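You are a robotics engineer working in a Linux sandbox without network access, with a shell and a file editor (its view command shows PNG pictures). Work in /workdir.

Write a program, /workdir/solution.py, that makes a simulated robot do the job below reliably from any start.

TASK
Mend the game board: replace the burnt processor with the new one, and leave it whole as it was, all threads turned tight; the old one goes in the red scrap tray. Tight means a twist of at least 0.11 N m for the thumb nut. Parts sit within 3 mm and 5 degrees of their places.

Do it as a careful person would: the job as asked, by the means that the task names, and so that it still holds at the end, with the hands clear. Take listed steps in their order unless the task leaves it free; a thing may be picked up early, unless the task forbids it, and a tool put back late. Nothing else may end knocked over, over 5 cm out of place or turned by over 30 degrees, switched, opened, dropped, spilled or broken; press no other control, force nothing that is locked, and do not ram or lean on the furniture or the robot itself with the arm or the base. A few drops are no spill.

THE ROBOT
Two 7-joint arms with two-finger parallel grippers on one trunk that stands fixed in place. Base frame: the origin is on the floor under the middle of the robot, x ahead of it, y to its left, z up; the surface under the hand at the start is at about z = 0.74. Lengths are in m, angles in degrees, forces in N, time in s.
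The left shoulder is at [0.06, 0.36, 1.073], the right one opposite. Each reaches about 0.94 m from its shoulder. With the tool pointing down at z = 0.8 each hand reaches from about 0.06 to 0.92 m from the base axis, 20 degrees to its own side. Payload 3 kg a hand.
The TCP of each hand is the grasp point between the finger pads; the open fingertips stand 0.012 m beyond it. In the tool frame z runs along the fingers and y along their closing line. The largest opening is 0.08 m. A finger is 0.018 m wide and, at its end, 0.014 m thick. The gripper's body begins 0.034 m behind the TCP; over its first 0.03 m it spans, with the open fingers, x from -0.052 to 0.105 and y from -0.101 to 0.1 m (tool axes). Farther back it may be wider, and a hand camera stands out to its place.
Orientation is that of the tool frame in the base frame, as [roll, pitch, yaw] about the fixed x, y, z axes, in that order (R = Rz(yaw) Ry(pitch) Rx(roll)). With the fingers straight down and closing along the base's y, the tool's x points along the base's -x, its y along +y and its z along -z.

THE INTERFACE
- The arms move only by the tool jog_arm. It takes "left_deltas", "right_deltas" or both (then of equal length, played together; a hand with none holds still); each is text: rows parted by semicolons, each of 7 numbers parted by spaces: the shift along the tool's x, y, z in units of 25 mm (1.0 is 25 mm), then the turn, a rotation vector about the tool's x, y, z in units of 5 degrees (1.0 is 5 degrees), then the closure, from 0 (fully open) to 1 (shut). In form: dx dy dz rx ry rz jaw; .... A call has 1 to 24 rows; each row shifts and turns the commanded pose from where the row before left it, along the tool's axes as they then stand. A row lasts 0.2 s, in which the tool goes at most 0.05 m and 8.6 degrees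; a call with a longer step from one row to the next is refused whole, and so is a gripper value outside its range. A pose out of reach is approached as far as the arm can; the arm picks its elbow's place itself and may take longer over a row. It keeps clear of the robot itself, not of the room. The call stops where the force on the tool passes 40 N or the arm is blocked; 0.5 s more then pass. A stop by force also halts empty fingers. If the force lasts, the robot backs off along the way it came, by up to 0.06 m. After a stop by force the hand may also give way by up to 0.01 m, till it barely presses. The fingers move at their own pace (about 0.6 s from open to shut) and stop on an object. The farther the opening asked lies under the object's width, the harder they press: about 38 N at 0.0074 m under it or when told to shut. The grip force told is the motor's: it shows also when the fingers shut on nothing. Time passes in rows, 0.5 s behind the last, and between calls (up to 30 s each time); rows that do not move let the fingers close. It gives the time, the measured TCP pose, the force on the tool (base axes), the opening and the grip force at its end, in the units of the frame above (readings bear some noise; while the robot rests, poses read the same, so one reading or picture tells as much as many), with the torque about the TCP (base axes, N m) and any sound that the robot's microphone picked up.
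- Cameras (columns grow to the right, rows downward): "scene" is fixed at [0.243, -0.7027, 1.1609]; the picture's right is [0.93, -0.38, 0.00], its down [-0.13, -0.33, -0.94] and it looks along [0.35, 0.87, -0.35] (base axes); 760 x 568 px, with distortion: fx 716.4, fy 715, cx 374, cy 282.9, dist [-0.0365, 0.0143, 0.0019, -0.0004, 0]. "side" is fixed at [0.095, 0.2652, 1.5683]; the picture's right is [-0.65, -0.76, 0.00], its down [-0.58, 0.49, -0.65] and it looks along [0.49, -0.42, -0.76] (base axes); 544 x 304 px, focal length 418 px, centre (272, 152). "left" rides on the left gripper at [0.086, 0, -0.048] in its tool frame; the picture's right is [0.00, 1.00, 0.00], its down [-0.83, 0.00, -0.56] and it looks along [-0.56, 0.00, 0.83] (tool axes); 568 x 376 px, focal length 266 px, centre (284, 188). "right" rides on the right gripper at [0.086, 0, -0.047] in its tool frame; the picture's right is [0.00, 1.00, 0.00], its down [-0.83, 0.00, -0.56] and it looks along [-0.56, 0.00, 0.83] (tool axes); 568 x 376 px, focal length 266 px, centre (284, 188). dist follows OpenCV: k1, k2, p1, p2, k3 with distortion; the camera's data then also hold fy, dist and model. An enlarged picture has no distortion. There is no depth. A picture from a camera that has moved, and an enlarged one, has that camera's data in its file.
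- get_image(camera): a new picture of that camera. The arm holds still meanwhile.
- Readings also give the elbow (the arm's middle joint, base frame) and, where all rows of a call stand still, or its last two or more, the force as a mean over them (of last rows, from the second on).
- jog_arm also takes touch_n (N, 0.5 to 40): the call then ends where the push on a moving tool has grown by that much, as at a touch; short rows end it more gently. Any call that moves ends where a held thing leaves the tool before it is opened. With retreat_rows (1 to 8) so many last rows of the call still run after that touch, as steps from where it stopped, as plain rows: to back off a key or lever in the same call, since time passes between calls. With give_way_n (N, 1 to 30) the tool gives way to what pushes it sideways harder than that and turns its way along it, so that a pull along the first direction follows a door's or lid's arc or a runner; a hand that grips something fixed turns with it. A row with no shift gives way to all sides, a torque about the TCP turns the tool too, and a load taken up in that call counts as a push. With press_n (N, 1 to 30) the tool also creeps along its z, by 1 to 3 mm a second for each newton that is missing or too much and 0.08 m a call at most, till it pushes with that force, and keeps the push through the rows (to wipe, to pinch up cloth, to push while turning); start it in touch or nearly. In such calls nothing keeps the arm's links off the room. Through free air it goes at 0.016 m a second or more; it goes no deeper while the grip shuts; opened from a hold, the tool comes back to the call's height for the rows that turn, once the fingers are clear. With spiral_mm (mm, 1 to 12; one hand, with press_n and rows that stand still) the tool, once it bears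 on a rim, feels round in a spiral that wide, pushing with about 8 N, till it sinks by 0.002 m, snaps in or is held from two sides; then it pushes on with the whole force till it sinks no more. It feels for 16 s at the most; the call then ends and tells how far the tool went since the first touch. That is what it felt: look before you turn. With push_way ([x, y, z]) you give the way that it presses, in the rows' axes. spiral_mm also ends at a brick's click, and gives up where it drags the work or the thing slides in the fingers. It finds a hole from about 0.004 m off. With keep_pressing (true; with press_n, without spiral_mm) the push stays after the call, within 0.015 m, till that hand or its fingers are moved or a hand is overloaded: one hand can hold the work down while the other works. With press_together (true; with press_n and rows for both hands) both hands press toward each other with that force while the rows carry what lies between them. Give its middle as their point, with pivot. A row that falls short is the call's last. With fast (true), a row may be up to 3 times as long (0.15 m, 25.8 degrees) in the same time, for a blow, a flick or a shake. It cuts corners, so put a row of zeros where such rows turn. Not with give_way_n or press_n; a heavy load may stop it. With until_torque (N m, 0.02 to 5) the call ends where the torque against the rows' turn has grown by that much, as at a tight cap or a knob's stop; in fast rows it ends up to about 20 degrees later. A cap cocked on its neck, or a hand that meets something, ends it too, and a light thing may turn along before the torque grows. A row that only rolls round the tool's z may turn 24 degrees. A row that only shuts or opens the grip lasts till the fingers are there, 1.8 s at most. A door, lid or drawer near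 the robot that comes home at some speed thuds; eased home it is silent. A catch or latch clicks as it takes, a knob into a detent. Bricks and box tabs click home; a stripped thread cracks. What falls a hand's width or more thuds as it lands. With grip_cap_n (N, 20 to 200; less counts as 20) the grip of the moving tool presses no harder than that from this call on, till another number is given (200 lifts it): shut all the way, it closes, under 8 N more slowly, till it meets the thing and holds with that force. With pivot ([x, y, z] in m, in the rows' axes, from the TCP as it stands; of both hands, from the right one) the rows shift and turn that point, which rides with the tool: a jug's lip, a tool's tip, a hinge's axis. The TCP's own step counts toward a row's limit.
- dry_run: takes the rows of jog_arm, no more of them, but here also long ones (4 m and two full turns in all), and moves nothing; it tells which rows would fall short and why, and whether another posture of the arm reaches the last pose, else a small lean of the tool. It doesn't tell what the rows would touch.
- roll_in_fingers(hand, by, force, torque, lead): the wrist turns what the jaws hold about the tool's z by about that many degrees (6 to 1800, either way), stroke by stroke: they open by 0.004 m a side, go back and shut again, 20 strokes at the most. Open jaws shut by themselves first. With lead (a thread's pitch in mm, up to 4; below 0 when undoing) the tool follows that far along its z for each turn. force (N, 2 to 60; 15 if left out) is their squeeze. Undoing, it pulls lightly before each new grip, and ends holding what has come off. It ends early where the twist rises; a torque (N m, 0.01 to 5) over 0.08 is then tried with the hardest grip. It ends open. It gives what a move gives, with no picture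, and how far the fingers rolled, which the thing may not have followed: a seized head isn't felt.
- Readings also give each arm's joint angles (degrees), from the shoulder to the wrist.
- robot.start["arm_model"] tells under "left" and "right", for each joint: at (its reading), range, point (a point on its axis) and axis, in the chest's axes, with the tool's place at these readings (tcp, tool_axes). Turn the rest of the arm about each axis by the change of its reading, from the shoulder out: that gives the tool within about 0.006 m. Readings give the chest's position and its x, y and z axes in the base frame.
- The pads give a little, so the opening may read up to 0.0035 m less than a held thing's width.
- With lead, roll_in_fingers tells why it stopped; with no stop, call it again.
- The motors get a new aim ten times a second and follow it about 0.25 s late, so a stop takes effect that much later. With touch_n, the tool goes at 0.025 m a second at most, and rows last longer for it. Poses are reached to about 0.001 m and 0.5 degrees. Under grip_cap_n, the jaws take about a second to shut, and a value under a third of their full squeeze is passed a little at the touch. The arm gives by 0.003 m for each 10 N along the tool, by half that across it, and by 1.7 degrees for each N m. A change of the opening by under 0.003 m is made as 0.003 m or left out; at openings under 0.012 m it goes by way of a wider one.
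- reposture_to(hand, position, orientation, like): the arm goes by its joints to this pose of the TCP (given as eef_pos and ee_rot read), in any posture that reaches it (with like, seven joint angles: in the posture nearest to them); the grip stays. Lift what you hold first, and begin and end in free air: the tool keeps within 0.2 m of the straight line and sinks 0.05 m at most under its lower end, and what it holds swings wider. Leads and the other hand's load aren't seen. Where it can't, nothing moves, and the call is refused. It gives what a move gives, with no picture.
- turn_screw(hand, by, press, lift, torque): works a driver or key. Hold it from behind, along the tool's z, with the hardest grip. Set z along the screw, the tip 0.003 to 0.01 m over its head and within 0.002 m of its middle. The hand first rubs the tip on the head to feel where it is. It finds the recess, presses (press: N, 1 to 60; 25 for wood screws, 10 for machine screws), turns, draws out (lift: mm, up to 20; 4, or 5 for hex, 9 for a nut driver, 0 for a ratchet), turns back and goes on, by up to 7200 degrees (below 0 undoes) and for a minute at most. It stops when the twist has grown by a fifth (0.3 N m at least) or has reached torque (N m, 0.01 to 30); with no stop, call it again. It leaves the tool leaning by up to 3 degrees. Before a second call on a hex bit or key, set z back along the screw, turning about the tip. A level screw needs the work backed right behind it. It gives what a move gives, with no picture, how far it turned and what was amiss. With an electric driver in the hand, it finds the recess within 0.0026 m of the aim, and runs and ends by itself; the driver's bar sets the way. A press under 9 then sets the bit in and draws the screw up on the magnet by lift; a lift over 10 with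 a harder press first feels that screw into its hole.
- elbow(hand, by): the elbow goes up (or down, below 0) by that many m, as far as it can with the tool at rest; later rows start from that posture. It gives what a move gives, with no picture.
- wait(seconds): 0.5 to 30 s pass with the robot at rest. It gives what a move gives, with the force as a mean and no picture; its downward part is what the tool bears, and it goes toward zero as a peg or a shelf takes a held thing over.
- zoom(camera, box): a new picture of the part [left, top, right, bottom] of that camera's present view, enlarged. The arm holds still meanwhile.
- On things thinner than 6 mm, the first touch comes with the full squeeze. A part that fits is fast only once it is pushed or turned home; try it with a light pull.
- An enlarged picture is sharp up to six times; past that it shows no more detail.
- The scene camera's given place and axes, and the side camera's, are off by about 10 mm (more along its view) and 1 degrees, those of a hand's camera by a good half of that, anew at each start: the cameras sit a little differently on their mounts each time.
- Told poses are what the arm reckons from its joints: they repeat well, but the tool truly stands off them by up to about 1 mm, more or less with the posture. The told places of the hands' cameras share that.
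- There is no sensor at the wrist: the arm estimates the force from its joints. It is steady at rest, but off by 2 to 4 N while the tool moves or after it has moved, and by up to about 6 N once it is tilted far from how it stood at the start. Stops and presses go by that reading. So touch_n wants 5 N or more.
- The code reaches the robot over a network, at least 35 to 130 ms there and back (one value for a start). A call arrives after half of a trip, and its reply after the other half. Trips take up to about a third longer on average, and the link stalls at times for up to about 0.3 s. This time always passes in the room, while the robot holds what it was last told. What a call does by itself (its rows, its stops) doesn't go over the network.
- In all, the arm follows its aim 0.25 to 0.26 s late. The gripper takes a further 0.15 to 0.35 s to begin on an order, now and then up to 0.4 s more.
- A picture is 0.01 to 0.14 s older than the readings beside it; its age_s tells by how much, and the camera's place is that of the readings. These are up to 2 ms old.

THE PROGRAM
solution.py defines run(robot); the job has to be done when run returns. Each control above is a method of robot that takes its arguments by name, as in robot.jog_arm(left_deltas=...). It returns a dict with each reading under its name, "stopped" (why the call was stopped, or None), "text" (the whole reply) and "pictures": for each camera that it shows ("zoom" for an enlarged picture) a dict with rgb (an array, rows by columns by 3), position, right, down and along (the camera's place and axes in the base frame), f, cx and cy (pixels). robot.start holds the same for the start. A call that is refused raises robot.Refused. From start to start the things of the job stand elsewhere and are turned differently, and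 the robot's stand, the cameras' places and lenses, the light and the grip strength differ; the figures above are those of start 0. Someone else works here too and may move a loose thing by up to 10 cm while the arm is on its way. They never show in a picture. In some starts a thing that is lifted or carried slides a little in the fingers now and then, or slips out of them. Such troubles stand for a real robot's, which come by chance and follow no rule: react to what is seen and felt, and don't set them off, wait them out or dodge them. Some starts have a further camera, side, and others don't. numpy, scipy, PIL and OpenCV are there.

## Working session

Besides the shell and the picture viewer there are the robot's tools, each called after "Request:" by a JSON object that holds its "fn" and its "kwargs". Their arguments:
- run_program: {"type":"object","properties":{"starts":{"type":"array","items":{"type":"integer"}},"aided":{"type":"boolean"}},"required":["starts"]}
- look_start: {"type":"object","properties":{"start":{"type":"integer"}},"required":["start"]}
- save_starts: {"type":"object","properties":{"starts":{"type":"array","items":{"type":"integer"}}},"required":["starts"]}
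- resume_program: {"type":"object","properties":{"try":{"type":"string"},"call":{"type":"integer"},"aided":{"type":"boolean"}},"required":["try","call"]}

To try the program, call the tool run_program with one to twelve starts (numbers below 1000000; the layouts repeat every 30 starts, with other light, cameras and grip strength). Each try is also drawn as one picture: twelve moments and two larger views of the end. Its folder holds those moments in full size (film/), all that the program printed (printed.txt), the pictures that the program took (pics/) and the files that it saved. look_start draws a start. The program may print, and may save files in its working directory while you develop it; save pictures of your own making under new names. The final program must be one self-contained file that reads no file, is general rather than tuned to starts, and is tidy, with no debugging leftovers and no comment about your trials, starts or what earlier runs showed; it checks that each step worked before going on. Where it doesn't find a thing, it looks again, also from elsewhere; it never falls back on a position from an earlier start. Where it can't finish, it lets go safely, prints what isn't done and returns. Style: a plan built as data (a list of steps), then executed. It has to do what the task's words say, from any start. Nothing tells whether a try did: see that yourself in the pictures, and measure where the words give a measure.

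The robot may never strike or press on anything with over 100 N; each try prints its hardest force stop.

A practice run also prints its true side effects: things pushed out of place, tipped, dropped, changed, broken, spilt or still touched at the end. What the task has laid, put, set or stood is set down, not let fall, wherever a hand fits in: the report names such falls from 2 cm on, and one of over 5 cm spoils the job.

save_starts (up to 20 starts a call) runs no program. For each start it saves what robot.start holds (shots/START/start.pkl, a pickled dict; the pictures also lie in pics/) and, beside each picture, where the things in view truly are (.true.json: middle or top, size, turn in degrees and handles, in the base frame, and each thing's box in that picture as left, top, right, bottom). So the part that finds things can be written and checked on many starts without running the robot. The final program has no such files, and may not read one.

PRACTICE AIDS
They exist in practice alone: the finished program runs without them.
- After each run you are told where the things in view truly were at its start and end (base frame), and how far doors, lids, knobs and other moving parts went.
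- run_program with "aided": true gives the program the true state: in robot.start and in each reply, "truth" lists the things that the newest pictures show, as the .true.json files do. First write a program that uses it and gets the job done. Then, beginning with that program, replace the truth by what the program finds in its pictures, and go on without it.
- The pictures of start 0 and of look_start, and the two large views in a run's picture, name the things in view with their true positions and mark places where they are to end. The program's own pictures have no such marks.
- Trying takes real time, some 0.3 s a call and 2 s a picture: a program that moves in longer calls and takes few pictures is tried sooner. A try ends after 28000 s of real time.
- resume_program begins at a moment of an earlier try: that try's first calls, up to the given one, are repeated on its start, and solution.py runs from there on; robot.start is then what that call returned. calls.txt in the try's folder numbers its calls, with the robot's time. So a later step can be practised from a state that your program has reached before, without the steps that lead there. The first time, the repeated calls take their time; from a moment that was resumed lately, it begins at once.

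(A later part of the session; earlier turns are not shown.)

```bash
cd /workdir; ls; wc -l src/*; cat src/00_head.py src/10_shapes.py
```

```text
dev
pics
runs
shots
solution.py
src
start0
summ.py
   72 src/00_head.py
  135 src/10_shapes.py
  218 src/20_vision.py
  178 src/30_arm.py
  516 src/40_job.py
   46 src/50_plan.py
 1165 total
"""Replace the burnt processor of the game board and put the cooler back on.

The hand cameras find every part by fitting a model of its edges.  PLAN, near
the end of the file, lists the steps of the job; run() carries them out.
"""
import math
from dataclasses import dataclass, field

import cv2
import numpy as np
from scipy import fft
from scipy.spatial.transform import Rotation

MM = 0.001
TABLE_Z = 0.74


class Trouble(Exception):
    """A step did not work out."""


# --------------------------------------------------------------------------
# Poses: 4 x 4 matrices, in metres
# --------------------------------------------------------------------------

def pose_at(x=0.0, y=0.0, z=0.0, yaw=0.0):
    c, s = math.cos(math.radians(yaw)), math.sin(math.radians(yaw))
    return np.array([[c, -s, 0, x], [s, c, 0, y], [0, 0, 1, z], [0, 0, 0, 1.0]])


def pose_of(shift, turn):
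    """The pose made of a shift and a rotation vector."""
    pose = np.eye(4)
    pose[:3, :3] = Rotation.from_rotvec(turn).as_matrix()
    pose[:3, 3] = shift
    return pose


def twist_of(pose):
    """Shift and rotation vector of a pose, as six numbers."""
    return np.r_[pose[:3, 3], Rotation.from_matrix(pose[:3, :3]).as_rotvec()]


def between(first, second):
    """The second pose in the frame of the first."""
    return np.linalg.inv(first) @ second


def apply(pose, points):
    return np.asarray(points, float) @ pose[:3, :3].T + pose[:3, 3]


def raised(pose, height):
    return pose_at(z=height) @ pose


def yaw_of(pose):
    return math.degrees(math.atan2(-pose[0, 1], pose[1, 1]))


def tilt_of(pose):
    return math.degrees(math.acos(min(1.0, max(-1.0, pose[2, 2]))))


def wrapped(angle, period=360.0):
    return (angle + period / 2) % period - period / 2


def apart(first, second):
    """Level distance between two poses."""
    return math.hypot(*(first[:2, 3] - second[:2, 3]))


# --------------------------------------------------------------------------
# Models of the parts, in millimetres, with z = 0 at the foot
# --------------------------------------------------------------------------

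# What the inside of an edge has more of than the outside.
LIGHT = np.array([0.58, 0.58, 0.58])
DARK = -LIGHT
GOLD = np.array([0.62, 0.15, -0.77])
BLUE = np.array([0.10, 0.45, 0.89])
RED = np.array([0.72, -0.56, -0.41])
GREEN = np.array([-0.55, 0.80, -0.25])
GREY = -GREEN
ANY = np.zeros(3)

# When an edge shows: always, only on the camera's side, only on the far side.
ALWAYS, NEAR, FAR = 0, 1, -1


def line(start, end, z, tone, gap=1.5, side=ALWAYS):
    """Edge points along a line that has the inside on its left."""
    start, run = np.array(start, float), np.subtract(end, start)
    length = np.linalg.norm(run)
    count = max(1, round(length / gap))
    return [(*(start + run * (i + 0.5) / count), z, run[1] / length, -run[0] / length, 0, *tone, side)
            for i in range(count)]


def outline(corners, z, tone, gap=1.5, side=ALWAYS):
    return [point for start, end in zip(corners, corners[1:] + corners[:1])
            for point in line(start, end, z, tone, gap, side)]


def box(x, y, dx, dy, z, tone, gap=1.5, side=ALWAYS):
    corners = [(x + i * dx / 2, y + j * dy / 2) for i, j in ((-1, -1), (1, -1), (1, 1), (-1, 1))]
    return outline(corners, z, tone, gap, side)


def block(x, y, dx, dy, foot, top, tone, gap=1.5):
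    """The silhouette of a block of one colour."""
    return box(x, y, dx, dy, top, tone, gap, FAR) + box(x, y, dx, dy, foot, tone, gap, NEAR)


def circle(x, y, radius, z, tone, gap=1.5, side=ALWAYS):
    count = 4 * max(3, round(math.pi * radius / gap / 2))
    angles = (np.arange(count) + 0.5) * 2 * math.pi / count
    return [(x + radius * c, y + radius * s, z, c, s, 0, *tone, side)
            for c, s in zip(np.cos(angles), np.sin(angles))]


def frame(z, tone, side=ALWAYS):
    """The straight sides of a 50 mm square with round corners."""
    return [point for point in box(0, 0, 50, 50, z, tone, 2, side) if min(map(abs, point[:2])) < 21.5]


def cut_square(half, cut):
    return [(cut - half, -half), (half, -half), (half, half), (-half, half), (-half, cut - half)]


class Shape:
    """Edge points of a part.  Its face, at that height, is searched for on a grid of cells."""

    def __init__(self, edges, face, cell, period, fine=()):
        self.fine = np.arange(len(edges) + len(fine)) >= len(edges)
        edges = np.array([*edges, *fine], float)
        self.points, self.normals = edges[:, :3] * MM, edges[:, 3:6]
        self.tones, self.sides = edges[:, 6:9], edges[:, 9]
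        self.signed = self.tones.any(1)
        self.radius = np.hypot(*self.points[:, :2].T).max()
        self.face, self.cell, self.period = face * MM, cell * MM, period


STUDS = ((-20, 20), (20, -20))


def board_edges():
    edges = box(0, -20, 135.8, 212.3, 14, GREEN, 4) + box(-63.2, -19.4, 9.7, 96.1, 14, GOLD, 2.2)
    chips = [(x, -82.2, 15.2, 34.4) for x in (-24, -2, 20, 42)]
    chips += [(-22, 64, 23.6, 14.3), (20, 64, 29.6, 14.3), (-46, 0, 10.4, 25.6), (48, -2, 10.4, 21.6)]
    for chip in chips:
        edges += box(*chip, 15.2, GREY, 3)
    for x in (-62, 62):
        edges += circle(x, 80, 2.65, 15.5, LIGHT) + circle(x, -120, 2.65, 15.5, LIGHT)
    return edges + block(-48, -86, 9, 30, 14, 23, LIGHT, 3)


def connector_edges():
    return [point for y in -66.22 + 4.46 * np.arange(22)
            for point in line((-67, y - 1.2), (-59, y - 1.2), 14, GOLD, 4)
            + line((-59, y + 1.2), (-67, y + 1.2), 14, GOLD, 4)]


def guard_edges():
    rings = circle(0, 0, 22.5, 6, DARK, 2)
    for outer, inner in ((17.65, 15.8), (11.7, 9.85), (5.7, 3.85)):
        rings += circle(0, 0, outer, 6, LIGHT, 2) + circle(0, 0, inner, 6, DARK, 2)
    edges = frame(6, LIGHT) + [point for point in rings if min(map(abs, point[:2])) > 1.6]
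    return edges + [point for x, y in STUDS for point in circle(x, y, 2.75, 6, DARK, 1)]


def fan_edges():
    edges = frame(15, ANY) + frame(0, DARK, NEAR) + circle(0, 0, 23.4, 15, DARK, 2)
    edges += circle(0, 0, 9.55, 14.5, LIGHT, 1)
    return edges + [point for x, y in STUDS for point in circle(x, y, 2.75, 15, DARK, 1)]


def sink_edges():
    edges = box(0, 0, 50, 50, 0, ANY, 4, NEAR)
    for i in range(11):
        x, low, high = 4.85 * (i - 5), -16 if i > 8 else -25, 16 if i < 2 else 25
        edges += line((x + 0.75, low), (x + 0.75, high), 20, BLUE if i < 10 else ANY, 5)
        edges += line((x - 0.75, high), (x - 0.75, low), 20, BLUE if i > 0 else ANY, 5)
        edges += 4 * line((x - 0.5, low), (x + 0.5, low), 20, ANY)
        edges += 4 * line((x + 0.5, high), (x - 0.5, high), 20, ANY)
    return edges


def processor_edges():
    return (outline(cut_square(13.5, 5.7), 8, ANY) + outline(cut_square(15, 6.2), 0, DARK, 4, NEAR)
            + outline([(-12, -7.4), (-7.4, -12), (-4.2, -4.2)], 8, GOLD, 0.6))


def nut_edges():
    return (circle(0, 0, 2.25, 11, DARK, 0.4) + circle(0, 0, 8.5, 10.5, GOLD, 1.2, FAR)
            + circle(0, 0, 8.4, 0, GOLD, 2, NEAR))


BOARD = Shape(board_edges(), 15, 2.5, 360, connector_edges())
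GUARD = Shape(guard_edges(), 6, 1, 180)
FAN = Shape(fan_edges(), 15, 1, 180)
SINK = Shape(sink_edges(), 20, 1, 180)
PROCESSOR = Shape(processor_edges(), 8, 0.8, 360)
NUT = Shape(nut_edges(), 11, 0.7, 0)
TRAY = Shape(block(0, 0, 96, 100, 0, 16, RED, 4), 8, 3, 90)
```

```bash
cd /workdir; cat src/20_vision.py
```

```text
# --------------------------------------------------------------------------
# Vision
# --------------------------------------------------------------------------

def slack(xy, z, tilt, yaw):
    """How far a fit may move a part (mm and degrees, one sigma)."""
    return np.r_[np.array([xy, xy, z]) * MM, np.radians([tilt, tilt, yaw])]


LEVEL = slack(20, 0.01, 0.01, 20)
MOUNT_SLACK = slack(6, 6, 0.7, 0.7)


def camera_axes(picture):
    return Rotation.from_matrix(np.column_stack([picture[k] for k in ("right", "down", "along")]))


class View:
    """A hand camera's picture, anchored on the tool's reading and corrected for the camera's mount."""

    def __init__(self, picture, tcp, offset, mount):
        self.rgb = np.asarray(picture["rgb"], np.float32)
        self.blurred = {}
        self.f = float(picture["f"])
        self.centre = np.array([picture["cx"], picture["cy"]]) - 0.5
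        axes = camera_axes(picture)
        self.told = pose_of(tcp + axes.apply(offset), axes.as_rotvec())
        self.mount = mount

    @property
    def pose(self):
        return self.told @ self.mount

    def project(self, points):
        """Pixels and depths of points in the base frame."""
        local = apply(np.linalg.inv(self.pose), points)
        depth = np.maximum(local[..., 2], 1e-3)
        return self.centre + self.f * local[..., :2] / depth[..., None], depth

    def shows(self, pixels, margin=1):
        rows, columns = self.rgb.shape[:2]
        return ((pixels >= margin) & (pixels <= (columns - 1 - margin, rows - 1 - margin))).all(-1)

    def colours(self, pixels, blur=1):
        if blur not in self.blurred:
            self.blurred[blur] = cv2.GaussianBlur(self.rgb, (0, 0), 0.8 * blur)
        pixels = np.clip(pixels, -9, 9999).astype(np.float32)
        return cv2.remap(self.blurred[blur], pixels[..., 0], pixels[..., 1], cv2.INTER_LINEAR,
                         borderMode=cv2.BORDER_REPLICATE)

    def from_above(self, centre, half, z, cell):
        """The level plane at z as a map (rows along x, columns along y), and what is seen of it."""
        count = 2 * math.ceil(half / cell) + 1
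        steps = ((np.arange(2 * count) + 0.5) / 2 - count / 2) * cell
        x, y = np.meshgrid(centre[0] + steps, centre[1] + steps, indexing="ij")
        pixels, _ = self.project(np.dstack([x, y, np.full_like(x, z)]))
        colours = cv2.resize(self.colours(pixels), (count, count), interpolation=cv2.INTER_AREA)
        return colours, self.shows(pixels)[::2, ::2]

    def match(self, shape, pose, span):
        """Look across each edge of the shape, span metres each way, for that edge in the picture."""
        points = apply(pose, shape.points)
        across = shape.normals @ pose[:3, :3].T
        pixels, depth = self.project(points)
        tangent = self.project(points + MM * np.cross(pose[:3, 2], across))[0] - pixels
        normal = tangent[:, ::-1] * (1, -1) / (np.linalg.norm(tangent, axis=1, keepdims=True) + 1e-9)
        scale = ((self.project(points + MM * across)[0] - pixels) * normal).sum(1) / MM
        normal *= np.sign(scale)[:, None]
        reach = np.clip(span * np.abs(scale), 1.5, 30)
        stride = 0.5 if reach.max() < 8 else 1.0
        count = math.ceil(reach.max() / stride) + 2
        offsets = np.arange(-count, count + 1) * stride
        blur = max(1, round(np.median(reach) / 3.5))
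        strip = self.colours(pixels[:, None] + offsets[:, None] * normal[:, None], blur)
        fall = (strip[:, :-2] - strip[:, 2:]) * blur / (2 * stride)
        strength = np.where(shape.signed[:, None], (fall * shape.tones[:, None]).sum(2),
                            np.linalg.norm(fall, axis=2))
        before, here, after = strength[:, :-2], strength[:, 1:-1], strength[:, 2:]
        ratio = offsets[2:-2] / reach[:, None]
        peaks = (here >= before) & (here > after) & (here > 2.5) & (np.abs(ratio) <= 1)
        merit = peaks * np.sqrt(np.maximum(here, 0)) * (1.01 - 0.7 * ratio ** 2)
        best = np.arange(len(points)), merit.argmax(1)
        bend = np.minimum(before[best] - 2 * here[best] + after[best], -1e-6)
        miss = offsets[2:-2][best[1]] + stride * 0.5 * (before[best] - after[best]) / bend
        camera = self.pose
        seen = self.shows(pixels, 2) & (shape.sides * ((camera[:3, 3] - points) * across).sum(1) >= 0)
        found = seen & (merit[best] > 0) & ~(shape.fine & (span > 1.6 * MM))
        slope = np.c_[normal, -((pixels - self.centre) * normal).sum(1) / self.f] * (self.f / depth)[:, None]
        local = apply(np.linalg.inv(camera), points)
        push = slope @ camera[:3, :3].T @ pose[:3, :3]
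        motion = np.c_[push, np.cross(shape.points, push), -slope, -np.cross(local, slope)]
        pitch = np.maximum(np.abs(scale), 1e-3)
        return Match(seen, found, np.where(found, miss, 0.0), reach, pitch, motion)


@dataclass
class Match:
    """Per edge point: how the picture's edge lies against the model's."""
    seen: np.ndarray
    found: np.ndarray
    miss: np.ndarray      # pixels
    reach: np.ndarray     # pixels
    pitch: np.ndarray     # pixels per metre across the edge
    motion: np.ndarray    # pixels per motion of the part (6) and of the camera (6)


def fit(shape, pose, views, free=LEVEL, spans=(3, 2, 1.2, 0.7, 0.5), calibrate=False):
    """Move the shape onto its edges.  Returns its pose and the share of edges that agree.

    With calibrate, the mount of the views' camera is fitted too.
    """
    start = pose
    stiffness = 1 / np.r_[free, MOUNT_SLACK if calibrate else np.full(6, 1e-7)] ** 2
    for span in spans:
        matches = [view.match(shape, pose, span * MM) for view in views]
        motion = np.vstack([m.motion[m.found] for m in matches])
        miss = np.concatenate([m.miss[m.found] for m in matches])
        limit = np.concatenate([m.reach[m.found] for m in matches])
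        drift = np.r_[twist_of(between(start, pose)), twist_of(views[0].mount) * calibrate]
        step = np.zeros(12)
        for tighten in (1.0, 0.7, 0.5, 0.4):
            weight = 1 / (1 + ((miss - motion @ step) / (tighten * limit)) ** 2) ** 2 / limit ** 2
            step = np.linalg.solve(motion.T @ (weight[:, None] * motion) + np.diag(stiffness),
                                   motion.T @ (weight * miss) - stiffness * drift)
        pose = pose @ pose_of(step[:3], step[3:6])
        if calibrate:
            for view in views:
                view.mount = view.mount @ pose_of(step[6:9], step[9:])
    return pose, agreement(shape, pose, views)


def agreement(shape, pose, views):
    """Share of the shape's edges that the pictures show where the pose puts them."""
    good = seen = 0
    for view in views:
        m = view.match(shape, pose, 1.0 * MM)
        good += (m.found & (np.abs(m.miss) < np.maximum(0.6, 0.3 * MM * m.pitch))).sum()
        seen += max(m.seen.sum(), 0.4 * len(m.seen))
    return good / seen


def edge_layers(colours, seen, tone):
    """Two maps that hold the direction of the edges of one tone, whatever their contrast."""
    shades = colours @ tone.astype(np.float32) if tone.any() else colours
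    x, y = (np.atleast_3d(cv2.Sobel(shades, cv2.CV_32F, i, 1 - i, ksize=3)) / -8 for i in (0, 1))
    size = np.sqrt((x ** 2 + y ** 2).sum(2, keepdims=True) + 6)
    x, y = x * seen / size, y * seen / size
    layers = (x[..., 0], y[..., 0]) if tone.any() else ((x ** 2 - y ** 2).sum(2), 2 * (x * y).sum(2))
    return [cv2.GaussianBlur(layer, (0, 0), 0.7) for layer in layers]


def search(shape, view, centre, radius, foot, yaws=None, count=4):
    """The likeliest poses of a level shape whose foot is at that height, within radius of centre."""
    cell = shape.cell
    colours, seen = view.from_above(centre, radius + shape.radius + 4 * cell, foot + shape.face, cell)
    colours = cv2.GaussianBlur(colours, (0, 0), 0.7)
    seen = cv2.erode(seen.astype(np.float32), np.ones((3, 3), np.uint8))[..., None]
    tones, kinds = np.unique(shape.tones, axis=0, return_inverse=True)
    layers = np.array([layer for tone in tones for layer in edge_layers(colours, seen, tone)])
    side = len(colours)
    padded = (fft.next_fast_len(side, real=True),) * 2
    spectra = fft.rfft2(layers, padded)
    lens = view.pose[:3, 3] - (centre[0], centre[1], foot)
    lean = (shape.points[:, 2:] - shape.face) * -lens[:2] / (lens[2] - shape.face)
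    if yaws is None:
        turns = max(1, round(math.radians(shape.period) * shape.radius / (2.5 * cell)))
        yaws = np.arange(turns) * shape.period / turns
    best, best_yaw = np.full((side, side), -1.0, np.float32), np.zeros((side, side))
    for yaw in yaws:
        turn = pose_at(yaw=yaw)
        normals = apply(turn, shape.normals)
        shown = (shape.sides * (normals @ lens) >= 0) & ~shape.fine
        row, column = np.round((apply(turn, shape.points)[:, :2] + lean)[shown] / cell).astype(int).T
        (x, y, _), signed, layer = normals[shown].T, shape.signed[shown], 2 * kinds.ravel()[shown]
        stencil = np.zeros((len(layers), *padded), np.float32)
        np.add.at(stencil, (layer, row, column), np.where(signed, x, x * x - y * y) / len(row))
        np.add.at(stencil, (layer + 1, row, column), np.where(signed, y, 2 * x * y) / len(row))
        score = fft.irfft2((spectra * fft.rfft2(stencil).conj()).sum(0), padded)[:side, :side]
        best_yaw[score > best] = yaw
        best = np.maximum(best, score)
    steps = (np.arange(side) - side // 2) * cell
    best[np.hypot(steps[:, None], steps) > radius] = -1
    poses = []
    while len(poses) < count and best.max() > 0.05:
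        row, column = np.unravel_index(best.argmax(), best.shape)
        poses.append((best.max(), pose_at(centre[0] + steps[row], centre[1] + steps[column], foot,
                                          best_yaw[row, column])))
        cv2.circle(best, (int(column), int(row)), 4, -1, -1)
    return poses


def find(shape, view, centre, radius, foot, free=LEVEL, yaws=None, count=4):
    """Poses of the shape near centre, each with its share of agreeing edges, the best first."""
    spans = [k * shape.cell / MM for k in (2.5, 2, 1.4, 1)] + [1.2, 0.8]
    candidates = search(shape, view, centre, radius, foot, yaws, count)
    fits = [fit(shape, pose, [view], free, spans) for score, pose in candidates
            if score > max(0.24, 0.7 * candidates[0][0])]
    return sorted(fits, key=lambda found: -found[1])


def colour_at(view, pose, points):
    """The median colour at points (mm) of a thing."""
    pixels, _ = view.project(apply(pose, np.array(points) * MM))
    return np.median(view.colours(pixels[None])[0], axis=0) + 1


def bare_mat(view, centre, half, cell, mat=None):
    """A map of where nothing lies on the mat, and the mat's hue."""
    colours, seen = view.from_above(centre, half, TABLE_Z, cell)
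    light = np.log(colours + 8)
    hue = np.dstack([light[..., 0] - light[..., 1], light[..., 2] - light[..., 1]])
    relief = cv2.morphologyEx(light.mean(2), cv2.MORPH_GRADIENT, np.ones((3, 3), np.uint8))
    plain = seen & (relief < 0.2)
    if mat is None:
        mat = np.median(hue[plain], axis=0)
    return plain & (np.linalg.norm(hue - mat, axis=2) < 0.14), mat
```

```bash
cd /workdir; cat src/30_arm.py
```

```text
# --------------------------------------------------------------------------
# One arm and its camera.  The hand's pose is kept upright: the identity has
# the fingers pointing down, closing along y, and the camera on the -x side.
# --------------------------------------------------------------------------

TO_TOOL = np.array([-1.0, 1.0, -1.0])
REACH = 0.765               # level distance from the shoulder within which the hand works well
WRIST = (-192.0, 88.0)      # usable range of the wrist's roll
GRIP_N = 28
TOUCH_N = 6
ROLL_ROW = 23.9


class Dropped(Trouble):
    """The part in the hand is gone."""


class Arm:
    def __init__(self, robot, side):
        self.robot, self.side = robot, side
        self.sign = 1 if side == "left" else -1
        self.shoulder = np.array([0.06, 0.36 * self.sign])
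        self.read(robot.start)
        self.aim = self.pose
        self.jaw = min(1.0, max(0.0, 1 - self.width / 0.08))
        self.load = None
        picture = robot.start["pictures"][side]
        self.offset = camera_axes(picture).inv().apply(picture["position"] - self.pose[:3, 3])
        self.mount = np.eye(4)
        self.calibrated = False

    def read(self, reply):
        turn = Rotation.from_euler("xyz", reply[self.side + "_ee_rot"], degrees=True)
        self.pose = pose_of(reply[self.side + "_eef_pos"], turn.as_rotvec()) @ np.diag([*TO_TOOL, 1])
        self.force = np.array(reply[self.side + "_ft_force"])
        self.width = reply[self.side + "_width"]
        self.squeeze = reply[self.side + "_grasp_force"]
        self.joint7 = reply[self.side + "_joint angles"][6]

    # ---- where the hand can go

    def distance(self, pose):
        return np.linalg.norm(pose[:2, 3] - self.shoulder)

    def bearing(self, pose):
        x, y = pose[:2, 3] - self.shoulder
        return math.degrees(math.atan2(y, x))

    def wrist_for(self, pose):
        """About the wrist's roll that this hand pose takes."""
        middle = sum(WRIST) / 2
        return middle + wrapped(self.sign * (yaw_of(pose) - self.bearing(pose)) - middle)

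    def can_face(self, pose):
        return WRIST[0] <= self.wrist_for(pose) <= WRIST[1]

    def with_wrist(self, pose, wrist):
        """The upright hand pose at that place that has the wrist at that roll."""
        return pose_at(*pose[:3, 3], self.bearing(pose) + self.sign * wrist)

    def within_reach(self, pose):
        """The pose, drawn in toward the shoulder as far as it needs to be."""
        drawn = pose.copy()
        drawn[:2, 3] += (self.shoulder - pose[:2, 3]) * max(0.0, 1 - (REACH + 0.015) / self.distance(pose))
        return drawn

    # ---- moving

    def row(self, shift=(0, 0, 0), turn=(0, 0, 0), jaw=None):
        return [*(TO_TOOL * shift / 0.025), *(TO_TOOL * np.degrees(turn) / 5), self.jaw if jaw is None else jaw]

    def roll_rows(self, degrees, most=ROLL_ROW, jaw=None):
        count = math.ceil(abs(degrees) / most - 1e-6)
        return [self.row(turn=(0, 0, math.radians(degrees) / count), jaw=jaw) for _ in range(count)]

    def path_rows(self, start, end, fractions):
        turn = twist_of(between(start, end))[3:]
        rows = []
        for done, reached in zip([0.0, *fractions], fractions):
            axes = start[:3, :3] @ Rotation.from_rotvec(turn * done).as_matrix()
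            rows.append(self.row(axes.T @ (end - start)[:3, 3] * (reached - done), turn * (reached - done)))
        return rows

    def play(self, rows, **options):
        """Run the rows.  Returns why they stopped early, if they did."""
        for first in range(0, len(rows), 24):
            batch = rows[first:first + 24]
            text = "; ".join(" ".join("%.5f" % value for value in row) for row in batch)
            reply = self.robot.jog_arm(**{self.side + "_deltas": text}, **options)
            self.read(reply)
            self.jaw = batch[-1][6]
            for row in batch:
                self.aim = self.aim @ pose_of(TO_TOOL * row[:3] * 0.025, np.radians(TO_TOOL * row[3:6] * 5))
            short = "out of reach" in reply["text"]
            if reply["stopped"] or short or "press_n" in options:
                self.aim = self.pose
            if self.load and ("left the tool" in (reply["stopped"] or "") or not self.holds(self.load)):
                raise Dropped("the %s slipped out of the hand" % self.load.name)
            if short:
                raise Trouble("a pose is out of the %s arm's reach" % self.side)
            if reply["stopped"]:
                return reply["stopped"]
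        return None

    def move(self, target):
        """Go through free air in a straight line, easing in and out."""
        if np.linalg.norm((self.aim - self.pose)[:3, 3]) > 3 * MM:
            self.aim = self.pose
        present = self.joint7 + wrapped(self.wrist_for(self.aim) - self.joint7)
        swing = self.sign * (self.wrist_for(target) - present) + self.bearing(target) - self.bearing(self.aim)
        swing = swing if abs(swing) > 70 else 0.0
        start = self.aim @ pose_at(yaw=swing)
        change = twist_of(between(start, target))
        stride = 0.025 if self.load else 0.045
        count = math.ceil(1e-6 + math.pi / 2 * max(np.linalg.norm(change[:3]) / stride,
                                                   math.degrees(np.linalg.norm(change[3:])) / 8.4))
        fractions = (1 - np.cos(np.arange(1, count + 1) * math.pi / count)) / 2
        stopped = self.play(self.roll_rows(swing) + self.path_rows(start, target, fractions))
        if stopped:
            raise Trouble("the %s arm was stopped on its way" % self.side)

    def travel(self, target, height):
        """Go to the target by way of at least that height."""
        height = max(height, target[2, 3])
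        if self.aim[2, 3] < height - 2 * MM:
            self.move(raised(self.aim, height - self.aim[2, 3]))
        self.move(raised(target, height - target[2, 3]))
        if target[2, 3] < height:
            self.move(target)

    def settle(self, target):
        """Go to the target and take out what the arm is then still off by."""
        self.move(target)
        for _ in range(5):
            error = (target - self.pose)[:3, 3]
            if math.hypot(*error[:2]) < 0.3 * MM and abs(error[2]) < 0.6 * MM:
                break
            self.play([self.row(0.6 * self.aim[:3, :3].T @ error), self.row()])

    def feel(self, *legs, touch=TOUCH_N):
        """Go straight up or down through (height, step) legs.  Tells whether something was in the way."""
        rows, height = [], self.pose[2, 3]
        for goal, step in legs:
            count = round(abs(goal - height) / step)
            if (goal - height) * (legs[-1][0] - self.pose[2, 3]) > 0 and count:
                rows += [self.row(self.aim[2, :3] * (goal - height) / count)] * count
                height = goal
        return bool(rows and self.play(rows, touch_n=touch))

    def open(self, width):
        self.load = None
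        self.play([self.row(jaw=1 - width / 0.08)])

    def shut(self):
        self.play([self.row(jaw=1.0)], grip_cap_n=GRIP_N)

    def holds(self, part):
        return self.squeeze > 5 and -4 * MM < self.width - part.width < 2 * MM

    # ---- looking

    def look(self):
        self.play([self.row()])
        picture = self.robot.get_image(camera=self.side)["pictures"][self.side]
        return View(picture, self.pose[:3, 3], self.offset, self.mount)

    def zoom(self, view, shape, pose):
        """An enlarged picture of a shape in the view just taken."""
        rows, columns = view.rgb.shape[:2]
        pixels, _ = view.project(apply(pose, shape.points))
        low, high = pixels.min(0) - 8, pixels.max(0) + 8
        half = np.clip(max((high - low) / (columns, rows)), 1 / 6, 1) * np.array([columns, rows]) / 2
        middle = np.clip((low + high) / 2, half, (columns, rows) - half)
        box = [int(value) for value in (*(middle - half), *(middle + half))]
        picture = self.robot.zoom(camera=self.side, box=box)["pictures"]["zoom"]
        return View(picture, self.pose[:3, 3], self.offset, self.mount)
```

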